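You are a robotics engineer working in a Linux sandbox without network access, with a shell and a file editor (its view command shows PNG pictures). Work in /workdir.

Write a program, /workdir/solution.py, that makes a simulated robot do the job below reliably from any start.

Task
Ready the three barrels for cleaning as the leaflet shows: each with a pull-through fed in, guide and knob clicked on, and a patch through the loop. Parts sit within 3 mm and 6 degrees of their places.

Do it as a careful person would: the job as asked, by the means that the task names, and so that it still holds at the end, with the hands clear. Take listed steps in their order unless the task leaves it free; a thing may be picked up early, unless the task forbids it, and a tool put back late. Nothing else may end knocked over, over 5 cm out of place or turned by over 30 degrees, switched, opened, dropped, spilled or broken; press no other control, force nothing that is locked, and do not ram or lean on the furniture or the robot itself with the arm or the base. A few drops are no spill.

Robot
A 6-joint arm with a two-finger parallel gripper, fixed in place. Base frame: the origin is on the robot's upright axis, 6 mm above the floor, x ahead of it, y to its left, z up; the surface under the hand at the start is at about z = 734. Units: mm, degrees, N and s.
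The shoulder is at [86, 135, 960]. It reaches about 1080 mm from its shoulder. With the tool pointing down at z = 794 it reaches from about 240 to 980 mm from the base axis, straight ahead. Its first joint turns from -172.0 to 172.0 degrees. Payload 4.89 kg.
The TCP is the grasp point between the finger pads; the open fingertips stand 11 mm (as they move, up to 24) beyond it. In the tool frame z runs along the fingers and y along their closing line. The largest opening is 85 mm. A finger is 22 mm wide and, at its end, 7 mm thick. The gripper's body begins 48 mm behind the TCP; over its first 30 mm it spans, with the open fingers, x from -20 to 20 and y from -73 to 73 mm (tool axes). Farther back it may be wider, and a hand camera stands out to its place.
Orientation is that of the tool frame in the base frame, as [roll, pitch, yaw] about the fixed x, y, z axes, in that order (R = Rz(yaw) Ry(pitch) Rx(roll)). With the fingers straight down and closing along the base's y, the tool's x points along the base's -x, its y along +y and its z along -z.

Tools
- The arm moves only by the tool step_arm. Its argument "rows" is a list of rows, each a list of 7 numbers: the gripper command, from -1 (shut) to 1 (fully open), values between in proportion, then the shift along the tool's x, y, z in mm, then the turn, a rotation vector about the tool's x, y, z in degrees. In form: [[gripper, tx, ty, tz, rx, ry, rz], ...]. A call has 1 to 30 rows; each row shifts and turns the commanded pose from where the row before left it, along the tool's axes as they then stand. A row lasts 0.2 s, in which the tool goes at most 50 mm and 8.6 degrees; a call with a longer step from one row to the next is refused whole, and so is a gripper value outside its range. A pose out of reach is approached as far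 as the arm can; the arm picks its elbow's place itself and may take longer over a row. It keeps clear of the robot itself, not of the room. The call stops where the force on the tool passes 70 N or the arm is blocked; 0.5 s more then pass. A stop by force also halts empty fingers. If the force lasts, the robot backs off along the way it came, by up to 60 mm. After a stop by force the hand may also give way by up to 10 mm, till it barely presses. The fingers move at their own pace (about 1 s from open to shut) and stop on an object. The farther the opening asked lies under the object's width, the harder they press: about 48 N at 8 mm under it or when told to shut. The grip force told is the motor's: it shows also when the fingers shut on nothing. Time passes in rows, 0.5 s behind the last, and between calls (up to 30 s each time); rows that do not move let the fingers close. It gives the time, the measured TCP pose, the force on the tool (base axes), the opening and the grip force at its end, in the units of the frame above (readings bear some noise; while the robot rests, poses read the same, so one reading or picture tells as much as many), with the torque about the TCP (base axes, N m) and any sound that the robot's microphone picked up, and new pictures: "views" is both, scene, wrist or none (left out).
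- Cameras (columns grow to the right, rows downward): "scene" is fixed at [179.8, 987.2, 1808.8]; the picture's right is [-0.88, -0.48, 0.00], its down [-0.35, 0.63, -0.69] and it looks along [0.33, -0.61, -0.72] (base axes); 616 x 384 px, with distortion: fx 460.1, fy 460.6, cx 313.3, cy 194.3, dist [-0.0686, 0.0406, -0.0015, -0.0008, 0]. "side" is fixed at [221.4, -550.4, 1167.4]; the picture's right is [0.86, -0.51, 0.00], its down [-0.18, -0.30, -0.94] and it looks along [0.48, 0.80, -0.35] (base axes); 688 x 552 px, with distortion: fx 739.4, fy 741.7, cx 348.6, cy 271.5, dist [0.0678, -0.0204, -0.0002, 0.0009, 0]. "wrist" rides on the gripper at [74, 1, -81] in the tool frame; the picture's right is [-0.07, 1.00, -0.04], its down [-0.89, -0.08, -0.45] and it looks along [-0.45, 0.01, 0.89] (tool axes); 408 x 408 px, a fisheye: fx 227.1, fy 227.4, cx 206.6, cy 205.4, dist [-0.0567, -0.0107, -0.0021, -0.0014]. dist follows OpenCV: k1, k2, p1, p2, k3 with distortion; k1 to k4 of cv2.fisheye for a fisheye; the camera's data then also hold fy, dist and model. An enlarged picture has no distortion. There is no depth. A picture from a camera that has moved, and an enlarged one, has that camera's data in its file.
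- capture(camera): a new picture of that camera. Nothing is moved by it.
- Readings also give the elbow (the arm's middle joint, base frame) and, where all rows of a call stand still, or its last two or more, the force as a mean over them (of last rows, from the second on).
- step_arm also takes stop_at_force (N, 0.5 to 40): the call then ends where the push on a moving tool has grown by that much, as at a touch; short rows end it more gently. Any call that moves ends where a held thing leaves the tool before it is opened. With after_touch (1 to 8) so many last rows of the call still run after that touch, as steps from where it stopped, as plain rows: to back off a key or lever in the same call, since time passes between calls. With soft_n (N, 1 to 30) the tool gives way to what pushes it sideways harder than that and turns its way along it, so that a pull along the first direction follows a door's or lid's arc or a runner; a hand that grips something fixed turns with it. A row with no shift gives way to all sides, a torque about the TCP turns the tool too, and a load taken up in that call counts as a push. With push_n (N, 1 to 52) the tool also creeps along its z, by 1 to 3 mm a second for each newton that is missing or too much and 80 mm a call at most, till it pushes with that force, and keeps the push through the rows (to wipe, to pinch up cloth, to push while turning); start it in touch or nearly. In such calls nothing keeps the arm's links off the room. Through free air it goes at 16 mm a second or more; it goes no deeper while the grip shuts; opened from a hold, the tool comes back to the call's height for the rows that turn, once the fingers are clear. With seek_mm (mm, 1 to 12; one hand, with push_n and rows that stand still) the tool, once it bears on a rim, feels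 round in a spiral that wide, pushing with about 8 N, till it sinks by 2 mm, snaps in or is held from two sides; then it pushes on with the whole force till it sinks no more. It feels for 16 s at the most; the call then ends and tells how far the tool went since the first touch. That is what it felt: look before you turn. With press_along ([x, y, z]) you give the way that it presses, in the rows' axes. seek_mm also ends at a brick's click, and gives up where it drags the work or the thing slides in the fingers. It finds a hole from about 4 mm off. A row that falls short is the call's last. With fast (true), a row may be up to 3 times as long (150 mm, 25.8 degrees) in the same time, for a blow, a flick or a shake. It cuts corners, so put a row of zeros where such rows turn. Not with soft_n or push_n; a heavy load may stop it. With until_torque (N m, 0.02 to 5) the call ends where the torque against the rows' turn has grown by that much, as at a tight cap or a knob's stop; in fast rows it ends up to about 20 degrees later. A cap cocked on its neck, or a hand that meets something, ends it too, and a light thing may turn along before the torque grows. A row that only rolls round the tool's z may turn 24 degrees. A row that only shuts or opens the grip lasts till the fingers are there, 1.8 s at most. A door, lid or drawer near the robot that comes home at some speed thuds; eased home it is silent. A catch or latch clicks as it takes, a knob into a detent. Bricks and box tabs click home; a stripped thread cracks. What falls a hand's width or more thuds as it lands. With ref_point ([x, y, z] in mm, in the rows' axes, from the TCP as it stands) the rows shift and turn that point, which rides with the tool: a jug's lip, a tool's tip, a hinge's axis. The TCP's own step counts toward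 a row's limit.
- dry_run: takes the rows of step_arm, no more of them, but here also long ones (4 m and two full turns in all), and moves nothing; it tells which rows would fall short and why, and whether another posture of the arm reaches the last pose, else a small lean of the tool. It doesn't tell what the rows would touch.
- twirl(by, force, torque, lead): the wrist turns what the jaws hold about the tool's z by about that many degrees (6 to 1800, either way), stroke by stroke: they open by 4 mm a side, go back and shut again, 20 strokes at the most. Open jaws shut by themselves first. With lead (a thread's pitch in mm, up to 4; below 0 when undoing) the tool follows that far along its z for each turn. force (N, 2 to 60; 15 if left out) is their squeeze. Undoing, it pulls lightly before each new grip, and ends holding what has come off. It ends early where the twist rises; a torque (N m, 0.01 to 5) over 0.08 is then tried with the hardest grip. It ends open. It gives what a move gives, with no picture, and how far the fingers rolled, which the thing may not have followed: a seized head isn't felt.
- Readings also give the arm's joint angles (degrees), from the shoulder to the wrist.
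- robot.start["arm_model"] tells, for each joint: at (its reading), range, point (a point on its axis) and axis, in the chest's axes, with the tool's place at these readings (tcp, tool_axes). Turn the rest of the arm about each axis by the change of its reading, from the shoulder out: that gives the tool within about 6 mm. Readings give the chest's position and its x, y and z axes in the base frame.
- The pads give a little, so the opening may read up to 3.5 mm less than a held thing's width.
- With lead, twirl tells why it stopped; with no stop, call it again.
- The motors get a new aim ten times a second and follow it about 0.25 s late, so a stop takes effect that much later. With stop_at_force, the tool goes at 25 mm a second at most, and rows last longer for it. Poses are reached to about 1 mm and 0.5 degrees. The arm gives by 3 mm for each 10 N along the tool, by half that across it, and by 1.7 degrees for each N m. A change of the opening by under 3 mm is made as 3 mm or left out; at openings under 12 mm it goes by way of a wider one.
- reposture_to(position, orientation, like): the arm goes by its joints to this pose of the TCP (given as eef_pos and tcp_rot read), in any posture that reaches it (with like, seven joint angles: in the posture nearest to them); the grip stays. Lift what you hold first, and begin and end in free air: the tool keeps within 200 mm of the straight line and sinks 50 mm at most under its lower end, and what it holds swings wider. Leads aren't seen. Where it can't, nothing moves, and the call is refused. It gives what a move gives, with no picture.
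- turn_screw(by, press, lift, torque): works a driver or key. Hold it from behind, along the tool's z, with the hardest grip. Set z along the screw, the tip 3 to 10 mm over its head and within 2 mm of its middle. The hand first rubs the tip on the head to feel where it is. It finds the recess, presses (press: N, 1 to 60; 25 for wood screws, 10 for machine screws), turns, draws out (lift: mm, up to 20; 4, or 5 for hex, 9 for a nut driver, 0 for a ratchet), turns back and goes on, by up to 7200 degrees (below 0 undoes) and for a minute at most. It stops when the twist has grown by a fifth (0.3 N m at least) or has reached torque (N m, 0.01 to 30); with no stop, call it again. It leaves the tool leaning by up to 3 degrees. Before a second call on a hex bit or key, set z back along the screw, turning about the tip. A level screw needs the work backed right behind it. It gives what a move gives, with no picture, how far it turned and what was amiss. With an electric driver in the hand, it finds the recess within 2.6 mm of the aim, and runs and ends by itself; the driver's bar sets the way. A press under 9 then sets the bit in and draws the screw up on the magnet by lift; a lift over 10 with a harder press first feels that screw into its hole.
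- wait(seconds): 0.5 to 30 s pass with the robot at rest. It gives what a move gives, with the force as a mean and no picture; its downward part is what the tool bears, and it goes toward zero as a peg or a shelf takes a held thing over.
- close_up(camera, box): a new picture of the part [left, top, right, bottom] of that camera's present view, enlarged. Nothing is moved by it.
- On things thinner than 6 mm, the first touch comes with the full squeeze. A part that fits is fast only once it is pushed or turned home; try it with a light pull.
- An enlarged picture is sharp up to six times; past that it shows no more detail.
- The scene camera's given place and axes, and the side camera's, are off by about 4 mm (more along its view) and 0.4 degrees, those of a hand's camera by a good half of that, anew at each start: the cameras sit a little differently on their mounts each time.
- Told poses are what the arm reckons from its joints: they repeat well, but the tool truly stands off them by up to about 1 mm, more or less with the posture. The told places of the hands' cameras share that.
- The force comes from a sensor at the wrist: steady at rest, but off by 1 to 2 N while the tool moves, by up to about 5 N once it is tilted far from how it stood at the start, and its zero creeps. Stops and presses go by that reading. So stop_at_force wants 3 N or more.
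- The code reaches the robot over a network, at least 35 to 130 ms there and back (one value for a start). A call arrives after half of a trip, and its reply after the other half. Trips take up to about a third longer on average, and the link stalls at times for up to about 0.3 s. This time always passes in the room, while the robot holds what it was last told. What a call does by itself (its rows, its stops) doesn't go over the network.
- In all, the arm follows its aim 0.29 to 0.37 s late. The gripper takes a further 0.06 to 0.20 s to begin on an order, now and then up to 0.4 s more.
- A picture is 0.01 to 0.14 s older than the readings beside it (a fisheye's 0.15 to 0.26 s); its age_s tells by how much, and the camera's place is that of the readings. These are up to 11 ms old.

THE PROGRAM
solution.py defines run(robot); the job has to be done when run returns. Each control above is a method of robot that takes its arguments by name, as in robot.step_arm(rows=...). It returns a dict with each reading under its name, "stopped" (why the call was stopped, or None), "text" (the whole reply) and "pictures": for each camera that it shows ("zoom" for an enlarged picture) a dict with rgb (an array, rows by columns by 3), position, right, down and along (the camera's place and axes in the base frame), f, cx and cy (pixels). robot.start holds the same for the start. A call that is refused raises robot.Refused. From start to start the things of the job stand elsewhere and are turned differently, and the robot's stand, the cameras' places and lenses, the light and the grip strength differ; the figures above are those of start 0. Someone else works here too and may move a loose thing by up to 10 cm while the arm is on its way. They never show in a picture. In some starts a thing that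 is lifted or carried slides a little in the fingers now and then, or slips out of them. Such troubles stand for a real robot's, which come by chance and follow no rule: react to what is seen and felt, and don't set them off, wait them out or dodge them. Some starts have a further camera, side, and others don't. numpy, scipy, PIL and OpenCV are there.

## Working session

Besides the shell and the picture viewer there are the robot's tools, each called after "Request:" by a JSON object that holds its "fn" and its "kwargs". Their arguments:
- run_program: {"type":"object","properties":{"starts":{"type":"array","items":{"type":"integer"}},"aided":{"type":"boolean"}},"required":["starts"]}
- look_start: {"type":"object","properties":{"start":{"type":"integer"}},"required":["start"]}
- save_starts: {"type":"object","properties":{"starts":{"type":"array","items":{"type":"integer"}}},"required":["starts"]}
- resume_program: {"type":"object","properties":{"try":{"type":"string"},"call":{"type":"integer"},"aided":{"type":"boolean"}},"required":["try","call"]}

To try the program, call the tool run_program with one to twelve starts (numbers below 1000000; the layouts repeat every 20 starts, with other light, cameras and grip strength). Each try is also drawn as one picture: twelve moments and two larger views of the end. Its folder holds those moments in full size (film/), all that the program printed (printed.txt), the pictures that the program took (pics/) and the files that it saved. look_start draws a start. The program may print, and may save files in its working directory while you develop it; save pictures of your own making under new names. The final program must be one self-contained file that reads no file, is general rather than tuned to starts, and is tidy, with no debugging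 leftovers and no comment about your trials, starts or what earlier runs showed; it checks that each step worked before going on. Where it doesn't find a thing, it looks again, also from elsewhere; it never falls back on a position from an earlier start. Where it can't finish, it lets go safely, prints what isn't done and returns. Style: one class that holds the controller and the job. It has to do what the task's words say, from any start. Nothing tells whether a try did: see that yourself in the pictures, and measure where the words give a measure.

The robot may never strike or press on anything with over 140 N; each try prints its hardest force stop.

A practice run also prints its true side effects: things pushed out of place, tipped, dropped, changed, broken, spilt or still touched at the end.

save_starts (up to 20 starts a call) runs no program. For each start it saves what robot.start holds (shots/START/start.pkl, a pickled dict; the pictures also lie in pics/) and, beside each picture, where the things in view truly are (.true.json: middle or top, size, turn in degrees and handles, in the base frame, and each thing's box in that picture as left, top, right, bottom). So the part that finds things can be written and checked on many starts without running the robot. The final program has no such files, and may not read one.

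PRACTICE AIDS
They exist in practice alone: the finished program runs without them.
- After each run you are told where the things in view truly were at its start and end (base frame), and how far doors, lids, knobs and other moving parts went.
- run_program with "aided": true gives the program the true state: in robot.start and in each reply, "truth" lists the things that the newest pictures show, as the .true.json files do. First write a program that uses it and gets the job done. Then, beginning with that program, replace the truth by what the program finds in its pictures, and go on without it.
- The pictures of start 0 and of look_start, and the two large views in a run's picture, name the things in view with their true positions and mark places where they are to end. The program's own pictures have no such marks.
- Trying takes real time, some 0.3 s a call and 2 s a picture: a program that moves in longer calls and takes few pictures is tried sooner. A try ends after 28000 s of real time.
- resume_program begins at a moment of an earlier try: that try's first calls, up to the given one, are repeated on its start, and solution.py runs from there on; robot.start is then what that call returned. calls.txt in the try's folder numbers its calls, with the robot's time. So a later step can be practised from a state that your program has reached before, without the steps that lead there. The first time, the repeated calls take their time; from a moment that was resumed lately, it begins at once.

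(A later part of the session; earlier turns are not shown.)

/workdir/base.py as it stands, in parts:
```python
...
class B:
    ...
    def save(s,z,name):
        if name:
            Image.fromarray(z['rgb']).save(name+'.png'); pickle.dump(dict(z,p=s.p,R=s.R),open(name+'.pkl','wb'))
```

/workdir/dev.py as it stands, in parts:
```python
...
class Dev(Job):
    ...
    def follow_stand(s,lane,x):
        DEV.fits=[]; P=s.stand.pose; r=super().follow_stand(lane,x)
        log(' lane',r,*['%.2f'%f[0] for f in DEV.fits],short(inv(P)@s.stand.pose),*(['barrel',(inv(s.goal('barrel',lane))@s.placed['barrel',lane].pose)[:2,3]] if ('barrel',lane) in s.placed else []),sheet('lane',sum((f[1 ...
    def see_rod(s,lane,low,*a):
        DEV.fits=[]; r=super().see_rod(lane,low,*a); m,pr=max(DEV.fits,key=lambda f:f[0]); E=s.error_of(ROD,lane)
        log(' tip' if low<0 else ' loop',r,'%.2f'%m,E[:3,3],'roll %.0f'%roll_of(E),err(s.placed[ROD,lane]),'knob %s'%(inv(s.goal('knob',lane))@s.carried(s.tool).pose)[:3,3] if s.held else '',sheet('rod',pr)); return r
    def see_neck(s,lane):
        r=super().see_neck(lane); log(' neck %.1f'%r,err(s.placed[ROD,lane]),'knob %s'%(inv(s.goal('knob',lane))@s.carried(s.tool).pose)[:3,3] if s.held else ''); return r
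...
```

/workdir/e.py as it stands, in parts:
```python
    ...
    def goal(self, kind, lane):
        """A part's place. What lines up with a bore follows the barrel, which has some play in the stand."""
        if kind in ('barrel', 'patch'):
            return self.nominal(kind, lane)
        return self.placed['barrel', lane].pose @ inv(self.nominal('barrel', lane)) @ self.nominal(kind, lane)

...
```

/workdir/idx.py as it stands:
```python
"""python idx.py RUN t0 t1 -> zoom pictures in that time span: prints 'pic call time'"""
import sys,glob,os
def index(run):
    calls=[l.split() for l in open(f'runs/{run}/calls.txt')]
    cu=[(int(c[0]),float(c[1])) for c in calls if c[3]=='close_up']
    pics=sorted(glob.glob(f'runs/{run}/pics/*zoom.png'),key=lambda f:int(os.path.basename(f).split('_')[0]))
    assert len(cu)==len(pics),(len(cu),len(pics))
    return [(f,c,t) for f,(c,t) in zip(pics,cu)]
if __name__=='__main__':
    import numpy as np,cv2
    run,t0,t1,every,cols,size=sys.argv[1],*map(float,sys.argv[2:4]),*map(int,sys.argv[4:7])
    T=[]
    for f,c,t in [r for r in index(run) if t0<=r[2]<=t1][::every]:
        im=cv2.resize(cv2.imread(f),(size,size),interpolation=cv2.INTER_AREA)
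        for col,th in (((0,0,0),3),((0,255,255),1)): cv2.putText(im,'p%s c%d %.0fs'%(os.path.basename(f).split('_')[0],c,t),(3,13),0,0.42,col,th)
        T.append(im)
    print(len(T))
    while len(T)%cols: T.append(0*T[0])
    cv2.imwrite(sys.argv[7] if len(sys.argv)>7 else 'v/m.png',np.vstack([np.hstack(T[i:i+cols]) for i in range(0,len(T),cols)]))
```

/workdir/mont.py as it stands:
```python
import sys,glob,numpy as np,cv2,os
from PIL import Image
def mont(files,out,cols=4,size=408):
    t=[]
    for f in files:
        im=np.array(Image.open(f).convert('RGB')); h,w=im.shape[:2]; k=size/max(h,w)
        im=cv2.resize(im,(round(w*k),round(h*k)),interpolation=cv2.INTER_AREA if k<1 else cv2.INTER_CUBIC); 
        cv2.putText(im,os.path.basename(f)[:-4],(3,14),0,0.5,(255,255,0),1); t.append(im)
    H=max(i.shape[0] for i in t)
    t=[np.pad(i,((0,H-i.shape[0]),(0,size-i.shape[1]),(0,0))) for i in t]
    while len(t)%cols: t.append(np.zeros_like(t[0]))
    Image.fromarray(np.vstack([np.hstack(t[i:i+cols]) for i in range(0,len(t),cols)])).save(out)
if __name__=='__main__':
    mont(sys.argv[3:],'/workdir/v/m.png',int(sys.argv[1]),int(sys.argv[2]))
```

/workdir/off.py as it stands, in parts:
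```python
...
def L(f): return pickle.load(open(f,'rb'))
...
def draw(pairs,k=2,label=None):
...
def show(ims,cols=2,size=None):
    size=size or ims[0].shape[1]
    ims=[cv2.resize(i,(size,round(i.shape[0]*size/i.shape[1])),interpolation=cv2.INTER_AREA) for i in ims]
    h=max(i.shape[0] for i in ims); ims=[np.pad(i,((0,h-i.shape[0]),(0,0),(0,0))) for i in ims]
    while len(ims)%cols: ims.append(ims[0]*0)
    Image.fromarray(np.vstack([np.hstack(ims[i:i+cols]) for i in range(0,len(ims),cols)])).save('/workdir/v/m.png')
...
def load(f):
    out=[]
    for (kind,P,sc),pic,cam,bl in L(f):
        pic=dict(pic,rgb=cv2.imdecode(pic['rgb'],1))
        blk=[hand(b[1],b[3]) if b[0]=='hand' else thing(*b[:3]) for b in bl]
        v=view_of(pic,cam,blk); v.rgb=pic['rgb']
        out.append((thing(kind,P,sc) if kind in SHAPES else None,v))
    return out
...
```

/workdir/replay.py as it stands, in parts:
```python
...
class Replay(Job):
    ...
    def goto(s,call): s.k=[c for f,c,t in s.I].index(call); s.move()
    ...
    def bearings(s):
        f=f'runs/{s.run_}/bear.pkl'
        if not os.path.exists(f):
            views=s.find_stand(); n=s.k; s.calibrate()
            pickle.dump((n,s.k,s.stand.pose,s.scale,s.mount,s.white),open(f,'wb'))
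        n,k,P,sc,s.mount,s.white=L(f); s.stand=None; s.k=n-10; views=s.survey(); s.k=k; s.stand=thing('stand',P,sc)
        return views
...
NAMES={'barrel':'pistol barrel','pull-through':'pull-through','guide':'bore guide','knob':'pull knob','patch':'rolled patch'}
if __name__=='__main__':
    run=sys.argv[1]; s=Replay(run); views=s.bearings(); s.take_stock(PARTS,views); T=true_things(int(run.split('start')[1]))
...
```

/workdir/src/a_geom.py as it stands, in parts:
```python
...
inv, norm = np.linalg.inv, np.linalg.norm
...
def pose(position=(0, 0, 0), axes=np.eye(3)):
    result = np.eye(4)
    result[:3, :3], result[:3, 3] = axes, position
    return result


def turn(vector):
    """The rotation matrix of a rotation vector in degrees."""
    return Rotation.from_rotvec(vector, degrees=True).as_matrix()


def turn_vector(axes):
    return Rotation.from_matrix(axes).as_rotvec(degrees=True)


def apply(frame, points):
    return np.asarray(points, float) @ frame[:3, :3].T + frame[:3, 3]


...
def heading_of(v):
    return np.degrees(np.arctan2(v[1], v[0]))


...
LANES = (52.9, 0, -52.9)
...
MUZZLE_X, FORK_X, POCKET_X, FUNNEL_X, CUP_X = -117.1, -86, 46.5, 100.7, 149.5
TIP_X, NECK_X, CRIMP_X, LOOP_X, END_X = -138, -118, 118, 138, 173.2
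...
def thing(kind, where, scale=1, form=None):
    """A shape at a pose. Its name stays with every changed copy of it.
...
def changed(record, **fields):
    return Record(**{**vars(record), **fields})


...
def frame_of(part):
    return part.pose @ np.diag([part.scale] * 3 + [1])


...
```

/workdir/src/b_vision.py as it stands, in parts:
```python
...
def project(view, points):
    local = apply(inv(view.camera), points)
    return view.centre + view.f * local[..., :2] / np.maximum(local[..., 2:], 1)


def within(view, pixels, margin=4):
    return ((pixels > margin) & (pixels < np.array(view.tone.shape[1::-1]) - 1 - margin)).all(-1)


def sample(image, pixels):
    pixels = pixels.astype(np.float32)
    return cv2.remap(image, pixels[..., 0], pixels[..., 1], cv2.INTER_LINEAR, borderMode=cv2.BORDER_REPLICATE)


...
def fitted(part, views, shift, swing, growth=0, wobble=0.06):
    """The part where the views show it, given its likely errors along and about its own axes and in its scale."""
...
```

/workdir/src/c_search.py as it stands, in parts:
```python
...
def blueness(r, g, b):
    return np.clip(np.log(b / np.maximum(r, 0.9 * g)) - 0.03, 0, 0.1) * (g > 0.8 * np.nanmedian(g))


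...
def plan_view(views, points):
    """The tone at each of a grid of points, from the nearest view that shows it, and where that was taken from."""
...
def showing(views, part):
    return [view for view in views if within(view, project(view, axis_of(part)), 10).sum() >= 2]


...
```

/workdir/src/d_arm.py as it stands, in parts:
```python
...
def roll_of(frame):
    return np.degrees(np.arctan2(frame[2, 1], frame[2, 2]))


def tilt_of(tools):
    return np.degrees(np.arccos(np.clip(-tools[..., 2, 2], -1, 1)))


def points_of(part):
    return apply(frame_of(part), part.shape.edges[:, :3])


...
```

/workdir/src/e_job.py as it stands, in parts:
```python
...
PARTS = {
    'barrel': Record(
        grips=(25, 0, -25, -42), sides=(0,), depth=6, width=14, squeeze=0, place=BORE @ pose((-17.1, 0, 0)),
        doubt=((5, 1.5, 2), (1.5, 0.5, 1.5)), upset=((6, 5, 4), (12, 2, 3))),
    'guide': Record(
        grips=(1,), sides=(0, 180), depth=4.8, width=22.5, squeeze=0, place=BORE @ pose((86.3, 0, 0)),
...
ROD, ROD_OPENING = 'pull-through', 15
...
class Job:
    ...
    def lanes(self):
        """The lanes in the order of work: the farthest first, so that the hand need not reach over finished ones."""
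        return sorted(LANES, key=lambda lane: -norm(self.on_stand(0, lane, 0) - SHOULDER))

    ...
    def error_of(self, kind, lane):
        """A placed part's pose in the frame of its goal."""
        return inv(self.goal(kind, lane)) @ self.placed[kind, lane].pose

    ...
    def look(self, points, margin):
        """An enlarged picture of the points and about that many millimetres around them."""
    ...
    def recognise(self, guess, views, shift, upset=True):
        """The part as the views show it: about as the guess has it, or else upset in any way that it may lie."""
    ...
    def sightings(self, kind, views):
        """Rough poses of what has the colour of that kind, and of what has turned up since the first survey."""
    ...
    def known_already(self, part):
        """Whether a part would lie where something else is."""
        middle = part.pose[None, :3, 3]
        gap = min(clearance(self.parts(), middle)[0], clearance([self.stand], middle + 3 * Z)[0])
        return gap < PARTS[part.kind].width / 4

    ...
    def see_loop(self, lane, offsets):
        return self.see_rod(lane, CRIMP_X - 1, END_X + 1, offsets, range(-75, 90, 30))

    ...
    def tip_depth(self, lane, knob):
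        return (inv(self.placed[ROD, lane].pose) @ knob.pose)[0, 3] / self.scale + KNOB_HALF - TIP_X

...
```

```bash
cd /workdir && time (ls runs | grep ^063 | OMP_NUM_THREADS=1 OPENBLAS_NUM_THREADS=1 xargs -P 4 -n 1 python replay.py)
```

```text
063_start160 stand [752.62 162.86 732.43] 0.974
   knob [578. 481. 753.] h 20 up 0.01 m 0.65 sc 0.98 sure 0 rank 1 err 2
   patch [ 610. -145.  765.] h 33 up 1.00 m 0.80 sc 0.98 sure 1 rank 0 err 3
   patch [587. -93. 765.] h 33 up 1.00 m 0.77 sc 1.00 sure 1 rank 0 err 3
   patch [569. -36. 767.] h 35 up 1.00 m 0.82 sc 0.67 sure 1 rank 0 err 1 15
063_start159 stand [823.32  95.45 744.93] 0.969
   knob [658. 516. 763.] h 18 up 0.00 m 0.72 sc 1.00 sure 0 rank 0 err 1
   patch [ 683. -217.  777.] h 32 up 1.00 m 0.88 sc 1.00 sure 1 rank 0 err 2
   patch [ 667. -196.  779.] h 34 up 1.00 m 0.80 sc 0.91 sure 1 rank 0 err 1
   patch [ 701. -144.  777.] h 32 up 1.00 m 0.79 sc 0.93 sure 1 rank 0 err 2 15
063_start158 stand [784.17  48.02 740.46] 0.909
   barrel [847. 399. 766.] h 25 up 0.00 m 0.72 sc 0.70 sure 0 rank 0 err 3
   knob [ 824. -228.  761.] h 20 up 0.00 m 0.73 sc 0.92 sure 0 rank 1 err 1
   knob [ 881. -229.  760.] h 20 up 0.00 m 0.70 sc 0.88 sure 0 rank 1 err 1
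   patch [ 564. -236.  776.] h 35 up 1.00 m 0.93 sc 0.55 sure 0 rank 1 err 2
   patch [ 586. -215.  776.] h 35 up 1.00 m 0.89 sc 0.46 sure 0 rank 1 err 2
   patch [940. 121. 782.] h 42 up 1.00 m 0.69 sc 0.49 sure 0 rank 0 err 468 15
063_start157 stand [717.55 204.97 731.82] 1.035
   patch [ 556. -108.  767.] h 35 up 1.00 m 0.90 sc 1.00 sure 1 rank 0 err 1
   patch [544. -67. 765.] h 33 up 1.00 m 0.89 sc 0.73 sure 1 rank 0 err 2
   patch [ 544. -163.  767.] h 35 up 1.00 m 0.90 sc 0.55 sure 1 rank 0 err 0 15
063_start165 stand [843.01 253.66 748.75] 1.028
   knob [800. -65. 768.] h 19 up 0.00 m 0.71 sc 0.88 sure 0 rank 0 err 2
   patch [666.  66. 783.] h 34 up 1.00 m 0.84 sc 1.00 sure 1 rank 0 err 2
   patch [663. -34. 785.] h 36 up 1.00 m 0.88 sc 0.79 sure 1 rank 0 err 0
   patch [648.   8. 785.] h 36 up 1.00 m 0.91 sc 0.69 sure 1 rank 0 err 0 15
063_start167 stand [791.8  201.08 743.8 ] 0.966
   guide [842. -74. 761.] h 18 up 0.01 m 0.73 sc 1.00 sure 0 rank 0 err 0
   knob [612. 463. 763.] h 19 up 0.01 m 0.68 sc 0.93 sure 0 rank 0 err 1
   knob [610. 519. 764.] h 20 up 0.01 m 0.66 sc 0.99 sure 0 rank 1 err 1
   patch [569. -44. 777.] h 33 up 1.00 m 0.91 sc 1.00 sure 1 rank 0 err 0
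   patch [551. -58. 778.] h 35 up 1.00 m 0.87 sc 0.96 sure 1 rank 0 err 1
   patch [549. -98. 777.] h 33 up 1.00 m 0.88 sc 0.75 sure 1 rank 0 err 1 15
063_start170 stand [833.49 283.94 742.65] 0.912
   patch [722. -84. 774.] h 32 up 1.00 m 0.86 sc 1.00 sure 1 rank 0 err 1
   patch [721. -51. 773.] h 31 up 1.00 m 0.88 sc 0.49 sure 1 rank 0 err 2
   patch [701. -14. 774.] h 32 up 1.00 m 0.88 sc 0.44 sure 1 rank 0 err 1 15
063_start171 stand [806.19  86.52 735.29] 0.911
   patch [ 643. -135.  767.] h 32 up 1.00 m 0.83 sc 1.00 sure 1 rank 0 err 2
   patch [ 705. -214.  769.] h 34 up 1.00 m 0.89 sc 0.58 sure 1 rank 0 err 1
   patch [ 685. -185.  767.] h 32 up 1.00 m 0.88 sc 0.56 sure 1 rank 0 err 2 15
063_start182 stand [840.58 235.   729.53] 1.056
   knob [912. -20. 748.] h 19 up 0.00 m 0.72 sc 0.95 sure 0 rank 0 err 4
   knob [855. -29. 749.] h 19 up 0.00 m 0.71 sc 0.96 sure 0 rank 0 err 3
   patch [726. -95. 763.] h 34 up 1.00 m 0.82 sc 1.00 sure 1 rank 0 err 4
   patch [708. -11. 765.] h 36 up 1.00 m 0.83 sc 0.80 sure 1 rank 0 err 2
   patch [709. -35. 766.] h 36 up 1.00 m 0.81 sc 0.81 sure 1 rank 0 err 1 15
063_start181 stand [815.22 237.65 736.99] 0.936
   pull-through [683. 220. 758.] h 21 up 0.00 m 0.68 sc 1.00 sure 0 rank 0 err 18
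   pull-through [655. 219. 758.] h 21 up 0.00 m 0.66 sc 0.96 sure 0 rank 1 err 17
   pull-through [712. 221. 758.] h 21 up 0.00 m 0.65 sc 0.89 sure 0 rank 1 err 18
   knob [620. 433. 754.] h 17 up 0.01 m 0.72 sc 1.00 sure 0 rank 0 err 3
   knob [623. 560. 754.] h 17 up 0.00 m 0.71 sc 0.98 sure 0 rank 0 err 3
   knob [621. 516. 754.] h 17 up 0.00 m 0.69 sc 0.98 sure 0 rank 0 err 3
   patch [643. -67. 769.] h 32 up 1.00 m 0.81 sc 0.97 sure 1 rank 0 err 2
   patch [642. -27. 768.] h 31 up 1.00 m 0.78 sc 1.00 sure 1 rank 0 err 3
   patch [643.  12. 768.] h 31 up 1.00 m 0.79 sc 0.75 sure 1 rank 0 err 3 15
063_start184 stand [859.35 192.84 739.08] 0.914
   pull-through [712. 175. 759.] h 20 up 0.00 m 0.73 sc 0.83 sure 0 rank 0 err 16
   pull-through [741. 173. 760.] h 21 up 0.00 m 0.68 sc 0.76 sure 0 rank 1 err 16
   knob [ 777. -115.  756.] h 17 up 0.00 m 0.72 sc 1.00 sure 0 rank 0 err 2
   knob [877. -49. 758.] h 19 up 0.00 m 0.71 sc 0.87 sure 0 rank 0 err 1
   patch [ 662. -110.  770.] h 31 up 1.00 m 0.79 sc 1.00 sure 1 rank 0 err 2
   patch [ 692. -126.  771.] h 32 up 1.00 m 0.78 sc 0.79 sure 1 rank 0 err 1
   patch [705. -63. 771.] h 32 up 1.00 m 0.79 sc 0.46 sure 1 rank 0 err 1 15
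063_start203 stand [792.21 231.16 741.68] 0.920
   patch [698. -83. 773.] h 31 up 1.00 m 0.86 sc 1.00 sure 1 rank 0 err 2
   patch [ 696. -141.  773.] h 31 up 1.00 m 0.86 sc 0.72 sure 1 rank 0 err 2
   patch [697. -60. 773.] h 31 up 1.00 m 0.85 sc 0.59 sure 1 rank 0 err 2 15
real	2m2.389s
user	3m52.259s
sys	0m7.953s
```

```bash
cd /workdir && cat > c1.py <<'E'
from replay import *
run=sys.argv[1]; s=Replay(run); views=s.bearings()
s.loose=[thing(*p) for p in L(f'runs/{run}/loose.pkl') if p[0]!='patch']
x,y=np.meshgrid(np.arange(400,1060,1.5),np.arange(-360,830,1.5)); P=np.dstack([x,y,0*x+s.table+36])
tone,eyes=plan_view(views,P); b=blueness(*np.moveaxis(np.exp(tone-s.white).astype(np.float32),2,0))
print(s.white)
ims=[np.clip(np.nan_to_num(np.exp(tone)-50),0,255).astype(np.uint8),np.dstack([np.nan_to_num(b)*2550]*3).astype(np.uint8)]
Image.fromarray(np.hstack(ims)).resize((1320,1190)).save('v/m2.png')
out=[]
for r in s.sightings('patch',views):
    V_=showing(views,r); p=s.recognise(r,V_,3,False); print(r.pose[:3,3],'%.2f'%r.score,p.pose[:3,3],'%.2f'%p.match,len(V_),abs(p.pose[2,0]))
E
python c1.py 063_start158
```

```text
[ 0.03  0.   -0.03]
[1019.5    96.    748.46] 1.00 [1019.99   96.16  748.39] 0.17 2 0.0022625474639188193
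[1010.5    91.5   776.46] 0.85 [1014.75   92.67  779.02] 0.23 2 0.9998075293276396
[1024.    189.    776.46] 0.77 [1023.47  188.35  776.39] 0.02 1 0.9999996326620874
[970.   118.5  776.46] 0.74 [967.54 122.54 777.82] 0.33 2 0.9999902486318121
[1027.     33.    776.46] 0.69 [1027.6    32.53  776.82] 0.39 1 0.9994505633001295
[1042.    175.5   748.46] 0.61 [1042.2   174.49  749.15] 0.02 1 0.0006638150154756841
[ 565.   -237.    776.46] 0.55 [ 564.4  -236.39  775.78] 0.93 1 0.9994423190407973
[1049.5    36.    748.46] 0.53 [1049.5    36.    748.46] 0.00 0 0.0
[940.   123.   776.46] 0.49 [940.08 121.43 782.31] 0.69 2 0.9976409317604008
[ 586.   -216.    776.46] 0.46 [ 586.29 -215.12  775.61] 0.89 1 0.9995350516696616
```

View /workdir/v/m2.png

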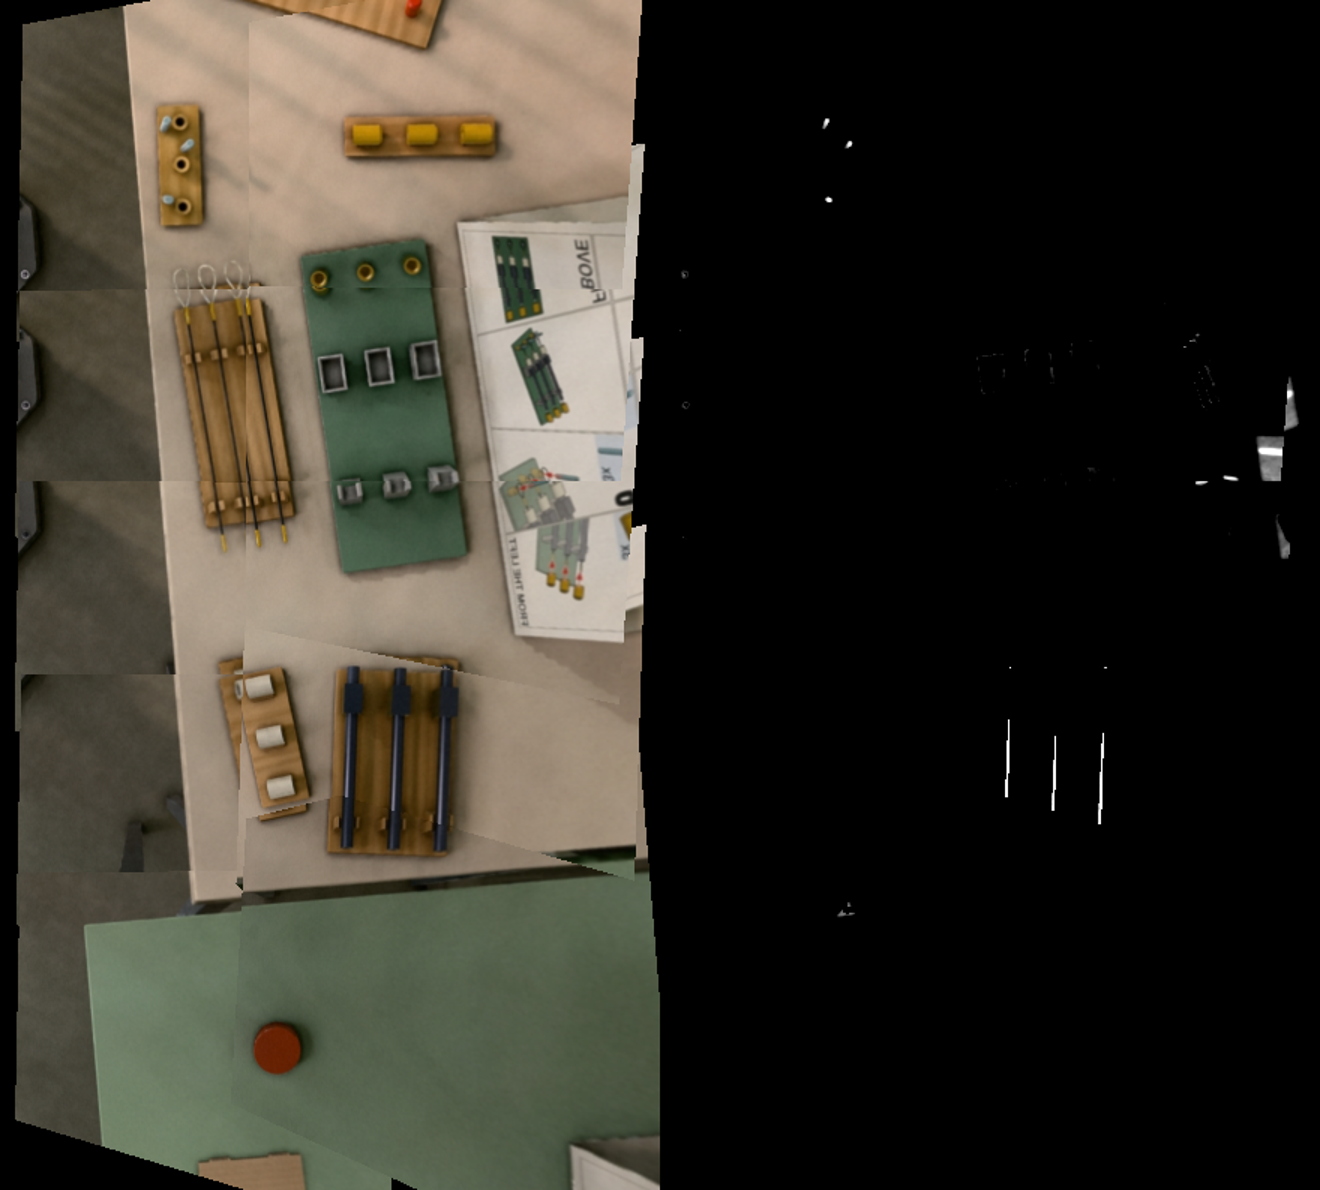

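```bash
cd /workdir && python - <<'E'
import json,glob
names=set()
for f in glob.glob('shots/*/pics/*.true.json'):
    for t in json.load(open(f))['things']: names.add(t['name'])
print(names)
print(json.load(open('shots/158/pics/000_scene.true.json')).keys())
E
cat > c2.py <<'E'
from replay import *
ims=[]
for run in sorted(os.listdir('runs')):
    if not run.startswith('063'): continue
    s=Replay(run); views=s.bearings()
    x,y=np.meshgrid(np.arange(400,1120,2),np.arange(-360,830,2)); P=np.dstack([x,y,0*x+s.table])
    tone,eyes=plan_view(views,P); ims.append(np.clip(np.nan_to_num(np.exp(tone-s.white)-50),0,255).astype(np.uint8))
show(ims,6,266)
E
python c2.py; python - <<'E'
from mont import mont
mont(['/workdir/shots/%d/pics/000_scene.png'%i for i in range(20)],'/workdir/v/m2.png',4,400)
E
```

```text
{'pull knob', 'pull-through', 'cleaning stand', 'rolled patch', 'bore guide', 'pistol barrel'}
dict_keys(['time_s', 'things'])
```

View /workdir/v/m.png

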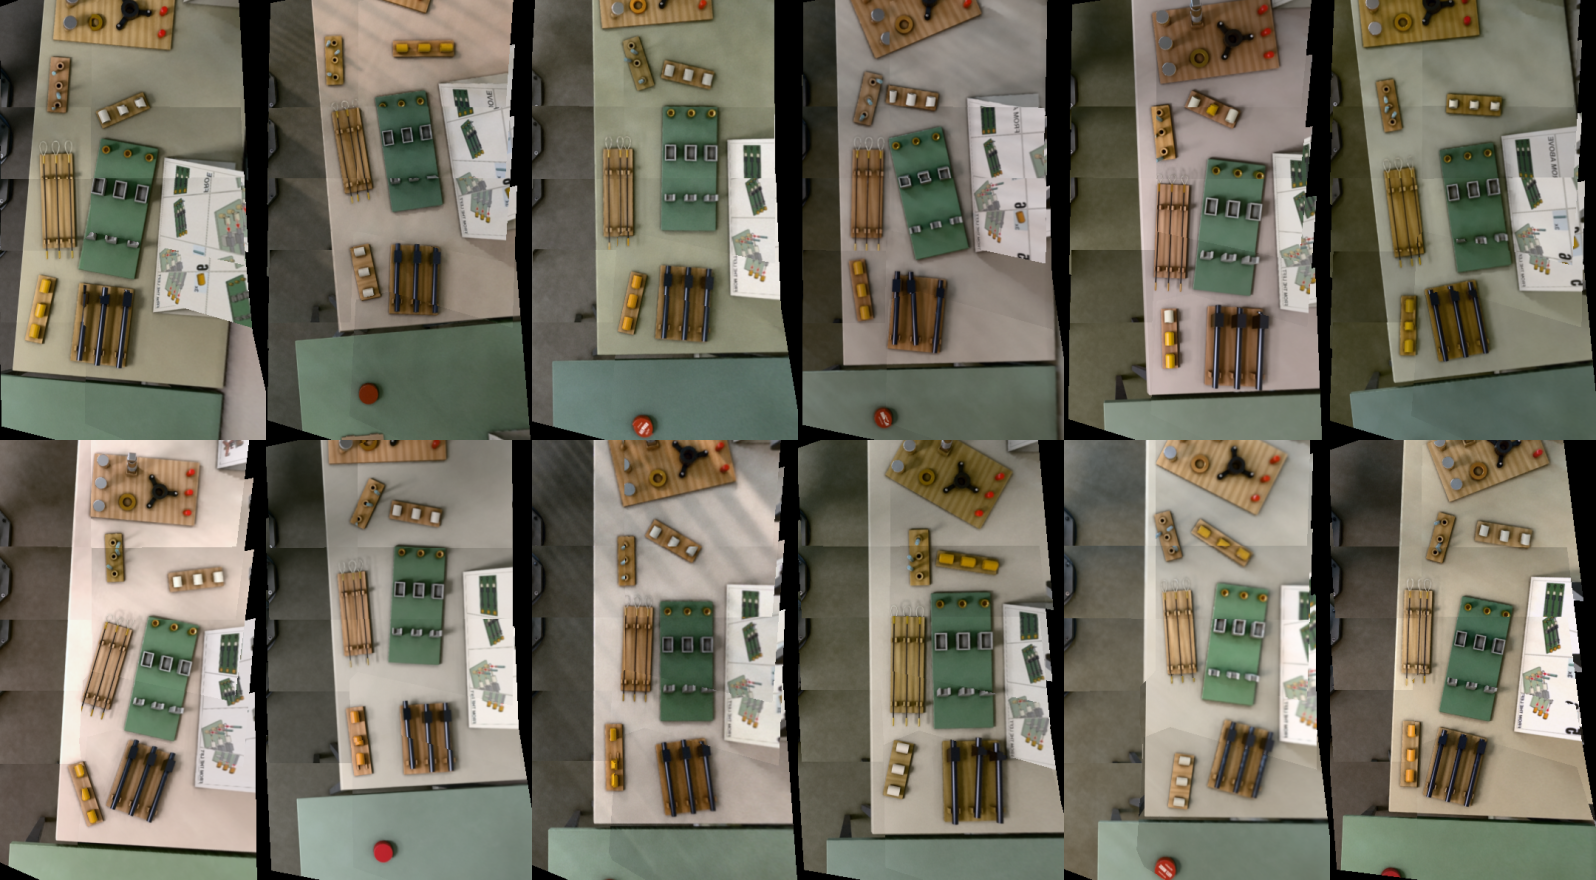

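View /workdir/v/m2.png

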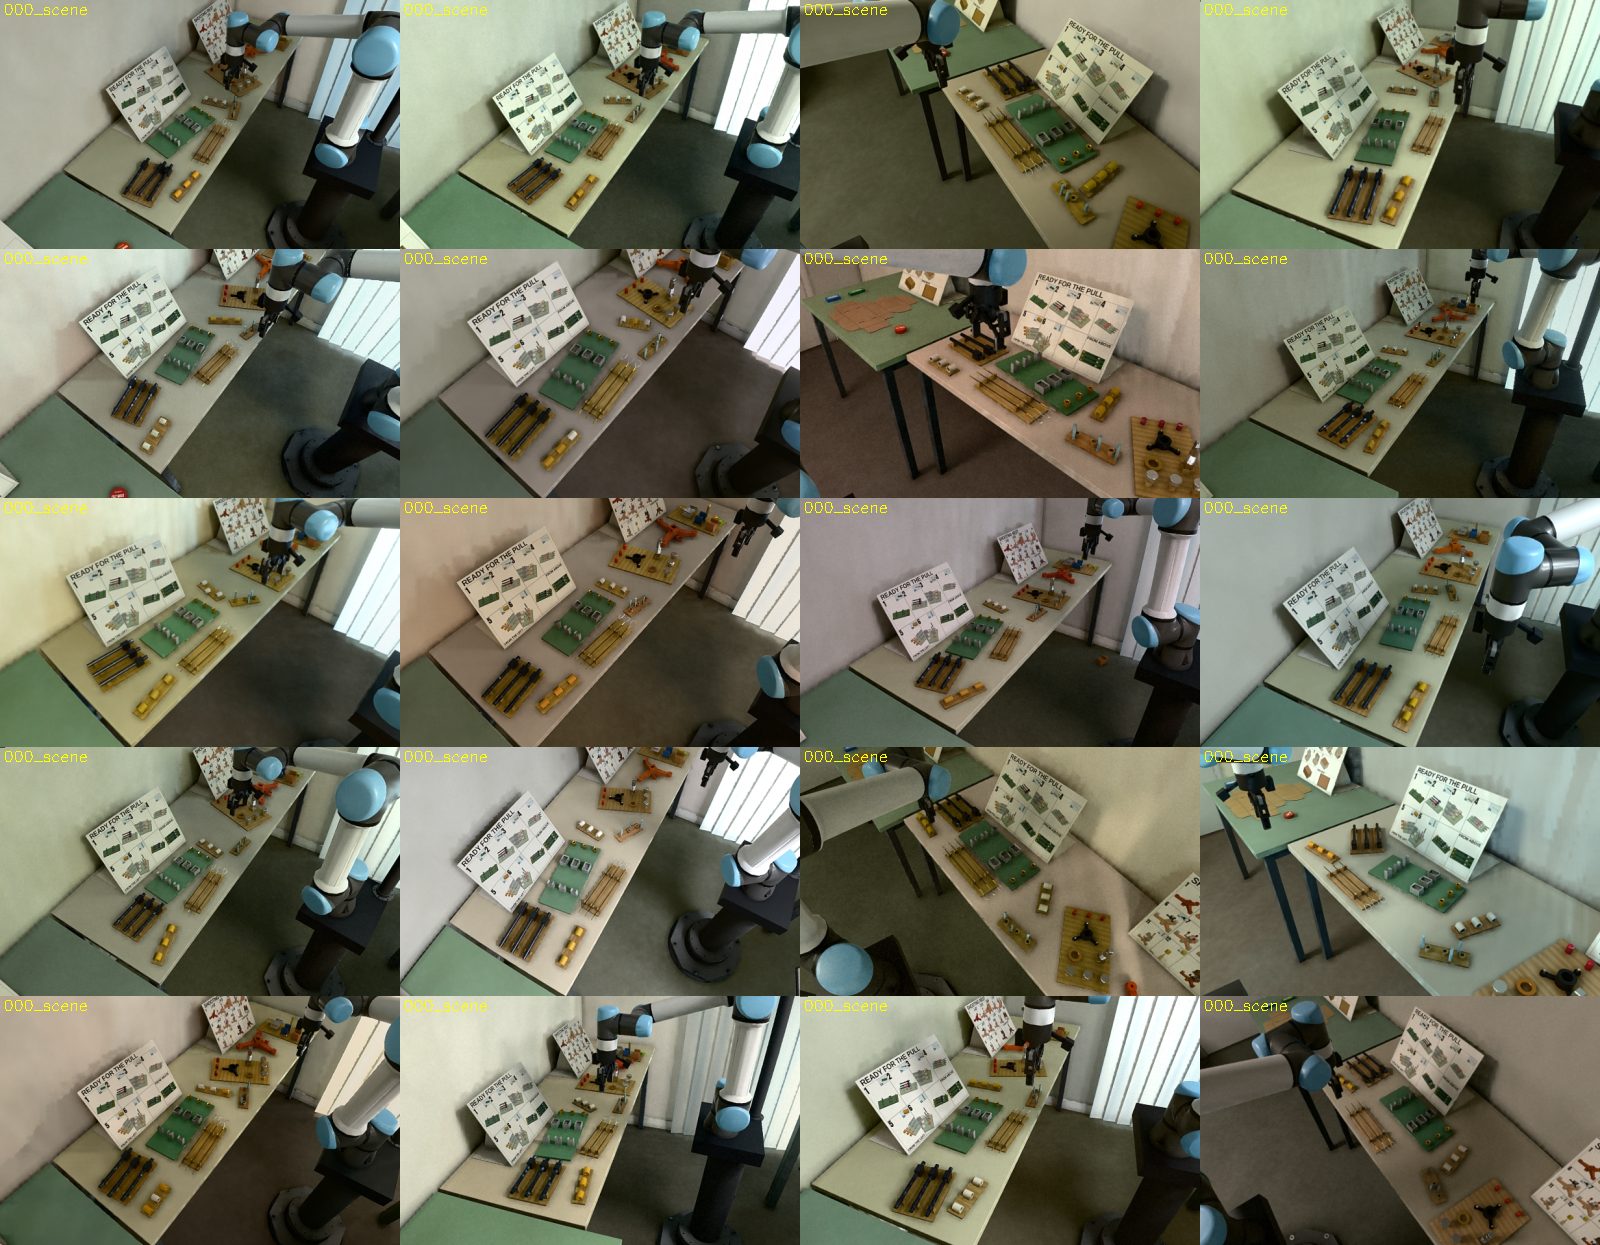

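```bash
cd /workdir && cat > c3.py <<'E'
from replay import *
from scipy.optimize import minimize
out=[]
def grid(P,step=1.0,W=240,H=(-20,200)):
    u,v=np.meshgrid(np.arange(-W,W,step),np.arange(H[1],H[0],-step)); return apply(P,np.dstack([u,v,0*u]))
def frame(s,x,y,yaw,slope): return pose((x,y,s.table),turn(Z*(yaw-90))@turn(X*slope))
for n,a,b in ((157,(165,158),(153,310)),(160,(968-798,98),(975-798,250)),(158,(440-266,83),(461-266,236)),(167,(1502-1330,135),(1518-1330,290))):
    s=Replay('063_start%d'%n); views=s.bearings()
    k=720/266; a,b=[np.array(p)*k+(400,-360) for p in (a,b)]; m=(a+b)/2; yaw=heading_of(b-a)-90
    def cost(q):
        P=grid(frame(s,q[0],m[1],q[1],q[2]),2,190,(10,130)); T=[]
        for v in views[5:]:
            px=project(v,P); t=sample(v.tone,px).mean(2); t=t-cv2.GaussianBlur(t,(0,0),8); T.append(np.where(within(v,px),t,np.nan))
        d=[np.abs(a-b) for a,b in zip(T,T[1:])]; return np.nanmean(d)
    r=min((minimize(cost,(m[0],yaw,sl),method='Nelder-Mead',options=dict(initial_simplex=np.array((m[0],yaw,sl))+np.vstack([0*X,np.diag([3,1,3])]),xatol=.05,fatol=1e-4)) for sl in (45,55,65)),key=lambda r:r.fun)
    print(n,norm(b-a),m,yaw,r.x,r.fun,s.scale)
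    tone,_=plan_view(views,grid(frame(s,r.x[0],m[1],r.x[1],r.x[2]),0.6))
    im=np.clip(np.nan_to_num(np.exp(tone-s.white)-50),0,255).astype(np.uint8); out.append(im)
    g=im.mean(2); from scipy.signal import find_peaks
    col=np.median(g[150:300],axis=0); print('  cols',(find_peaks(-col,prominence=6)[0]*.6-240), 'steps',find_peaks(abs(np.gradient(col)),prominence=3)[0][[0,-1]]*.6-240)
    row=np.median(g[:,100:700],axis=1); print('  rows',(200-find_peaks(-row,prominence=6)[0]*.6),'steps',200-find_peaks(abs(np.gradient(row)),prominence=3)[0][-3:]*.6)
show(out,2)
E
python c3.py
```

```text
157 412.70873256640783 [830.38 273.38] 4.513988458001251 [825.66   4.38  60.21] 0.018063250929117203 1.0351461526244619
  cols [-223.2 -214.2 -202.2 -142.8 -132.6 -123.6 -117.6 -110.4  -99.   -81.   -61.8  -52.8  -43.2   -1.2   99.6  151.8  195.6  200.4  217.2] steps [-222.   222.6]
  rows [143.   70.4  11.6   1.4] steps [62. 47.  5.]
160 411.86462843735217 [869.62 110.98] -2.636758426140446 [863.35  -3.18  59.97] 0.023150406777858734 0.9743866367960299
  cols [-220.8 -202.2 -129.6 -123.  -118.2 -109.8  -98.4  -81.6  -60.6  -53.4  -45.    -1.8   75.    76.2   99.   120.6  181.2  199.2  210.6  219.6] steps [-219.6  217.2]
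  rows [143.6  72.8  65.    2.6] steps [86.  49.4  5.6]
158 418.0180658746602 [899.4   71.73] -7.815293546766881 [892.56  -8.94  59.8 ] 0.021753773093223572 0.9089170485534501
  cols [-214.8 -202.2 -141.6 -132.  -115.8 -111.  -106.8  -99.   -81.   -61.2  -52.8  -44.4   -0.6   55.8   61.8   99.6  129.   196.2  199.8  219. ] steps [-211.2  218.4]
  rows [144.8 139.4  73.4  14.    4.4] steps [50.6  6.8  1.4]
167 421.7782147727572 [887.22 215.19] -5.893529232065092 [882.62  -6.38  59.87] 0.011055292561650276 0.9663329660735928
  cols [-214.2 -201.6 -142.8 -132.  -117.6 -111.   -97.8  -81.   -61.2  -52.8  -44.4   -1.2   23.4   99.6  129.6  199.8  211.8] steps [-211.2  208.8]
  rows [143.   71.6   1.4] steps [62.6 48.8  5.6]
```

View /workdir/v/m.png

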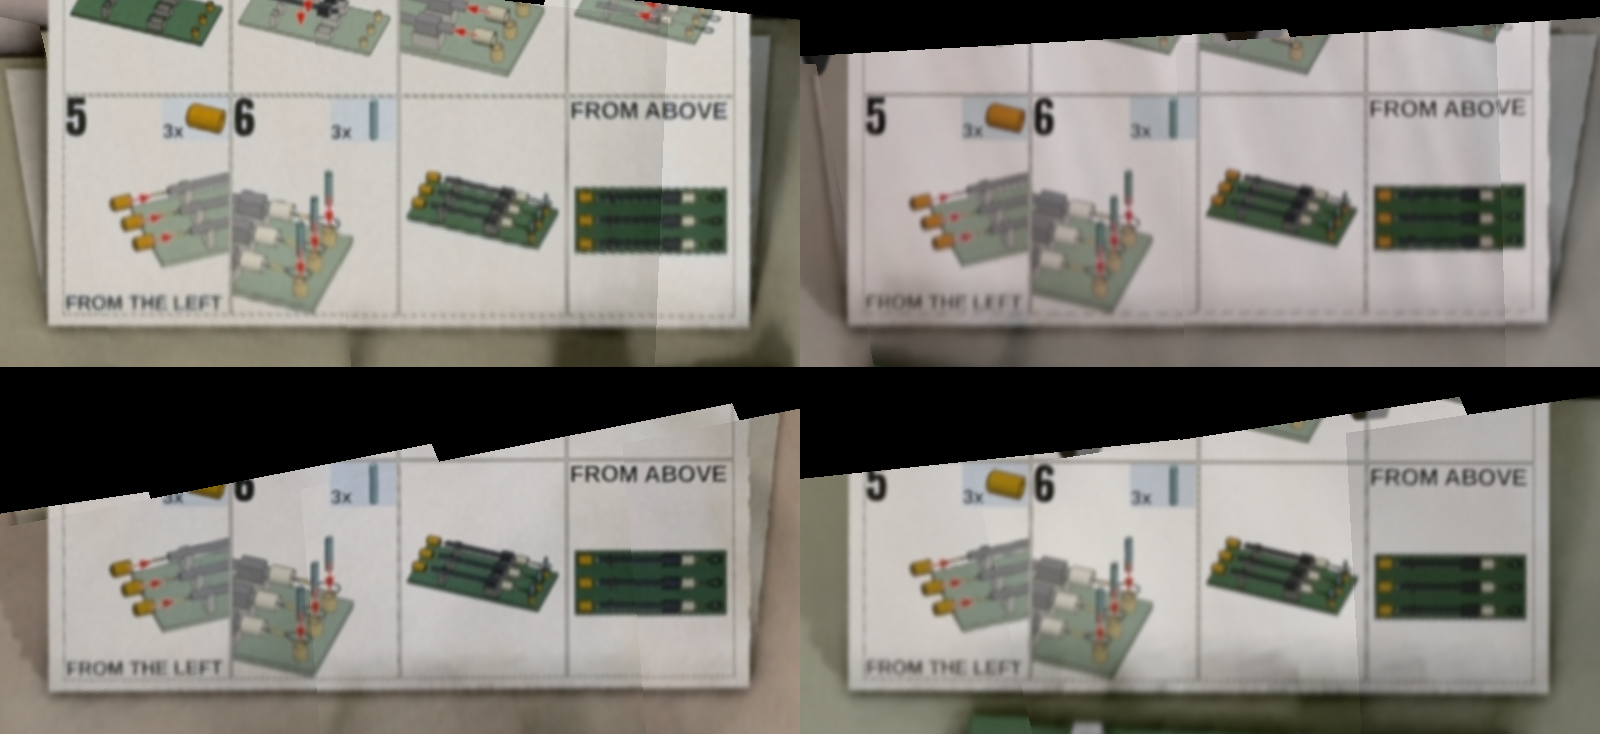

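```bash
cd /workdir && cat > c4.py <<'E'
from replay import *
def setup(run,kinds):
    s=Replay(run); s.bearings()
    for lane in LANES:
        for k in kinds: s.placed[k,lane]=thing(k,s.goal(k,lane),s.scale)
    return s
def short(P): return '%s %s'%(P[:3,3],turn_vector(P[:3,:3]))
if __name__=='__main__':
    s=setup('063_start170',list(PARTS)[:3]); lane=s.lanes()[0]; s.opening=55
    s.placed['knob',lane]=thing('knob',s.goal('knob',lane),s.scale); out=[]
    for c in (491,509):
        s.goto(c); print(s.follow_stand(lane,MUZZLE_X-10),'neck',s.see_neck(lane),'tilt',tilt_of(s.tool))
        knob = changed(s.placed['knob', lane], pose=s.placed[ROD, lane].pose @ pose(X * (TIP_X - 4) * s.scale))
        drooping = changed(knob, pose=knob.pose @ pose((-4, 0, -3), turn(Y * -14))); v=s.look(points_of(knob),12)
        for g in (knob,drooping):
            for d in (((2,.5,.5),(0,4,2)),((2,2,2),(0,8,8))):
                k=fitted(g,[v],*d); print(c,'%.2f'%k.match,short(inv(s.goal('knob',lane))@k.pose),s.tip_depth(lane,k)); out+=draw([(k,v)],1,'%.2f'%k.match)
    s.opening=85; V_=[]
    for c in (514,516): s.goto(c); V_.append(s.look(points_of(knob),12))
    k=s.recognise(knob,V_,2.5); print('%.2f'%k.match,short(inv(s.goal('knob',lane))@k.pose),s.tip_depth(lane,k)); out+=draw([(k,v) for v in V_],1)
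    del s.placed['knob',lane]; print('known',s.known_already(k))
    show(out,5,320)
    for run,calls in (('063_start165',((1,654),(2,690),(2,768))),('063_start167',((1,696),(1,773),(2,820)))):
        s=setup(run,list(PARTS)[:4]); s.opening=15
        for i,c in calls:
            lane=s.lanes()[i]; s.goto(c); s.follow_stand(lane,CUP_X-10); s.see_loop(lane,(-3,1,5)); E=s.error_of(ROD,lane)
            cen=apply(inv(s.stand.pose)@frame_of(s.placed[ROD,lane]),(159,0,0))-np.array((CUP_X,lane,0))*s.scale
            print(run,c,E[:3,3],'roll %.0f'%roll_of(E),'loop centre vs cup',cen)
E
python c4.py
```

```text
True neck 9.70000000000001 tilt 8.926670903110603
491 0.80 [-2.09  1.19 -0.2 ] [-0.   -4.5  -0.36] 11.94708281611861
491 0.81 [-2.09  1.41 -0.31] [ 0.   -4.54 -0.38] 11.939746263396074
491 0.34 [-2.29 -0.71 -2.44] [-0.15 -3.96  1.24] 11.725944075852624
491 0.80 [-2.14  1.45 -0.46] [ 0.05 -4.55 -0.38] 11.895384347031495
True neck 12.900000000000013 tilt 9.163652933407704
509 0.28 [-0.78 -0.35 -0.57] [0.   2.57 0.15] 16.886022549261412
509 0.87 [1.98 2.12 0.48] [-0.    0.06 -0.98] 19.913422177523415
509 0.10 [-8.13 -0.43 -3.3 ] [  0.06 -13.44  -0.47] 8.82812941770294
509 0.25 [-9.96  3.68 -3.02] [ 0.61 -9.39 -4.95] 6.825237247061921
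0.83 [1.56 1.94 0.19] [ 0.    0.29 -1.17] 19.46004057477745
known True
063_start165 654 [1.34 0.16 0.  ] roll -22 loop centre vs cup [ 1.34  0.16 46.3 ]
063_start165 690 [ 0.24 -0.56  0.54] roll -24 loop centre vs cup [ 0.24 -0.56 46.82]
063_start165 768 [ 0.4   1.21 -0.98] roll -21 loop centre vs cup [ 0.42  1.21 45.3 ]
063_start167 696 [0.01 0.32 0.34] roll 23 loop centre vs cup [ 0.01  0.32 43.83]
063_start167 773 [ 0.57  1.64 -0.37] roll -22 loop centre vs cup [ 0.57  1.64 43.12]
063_start167 820 [ 0.62 -0.74  0.72] roll -23 loop centre vs cup [ 0.62 -0.74 44.22]
```

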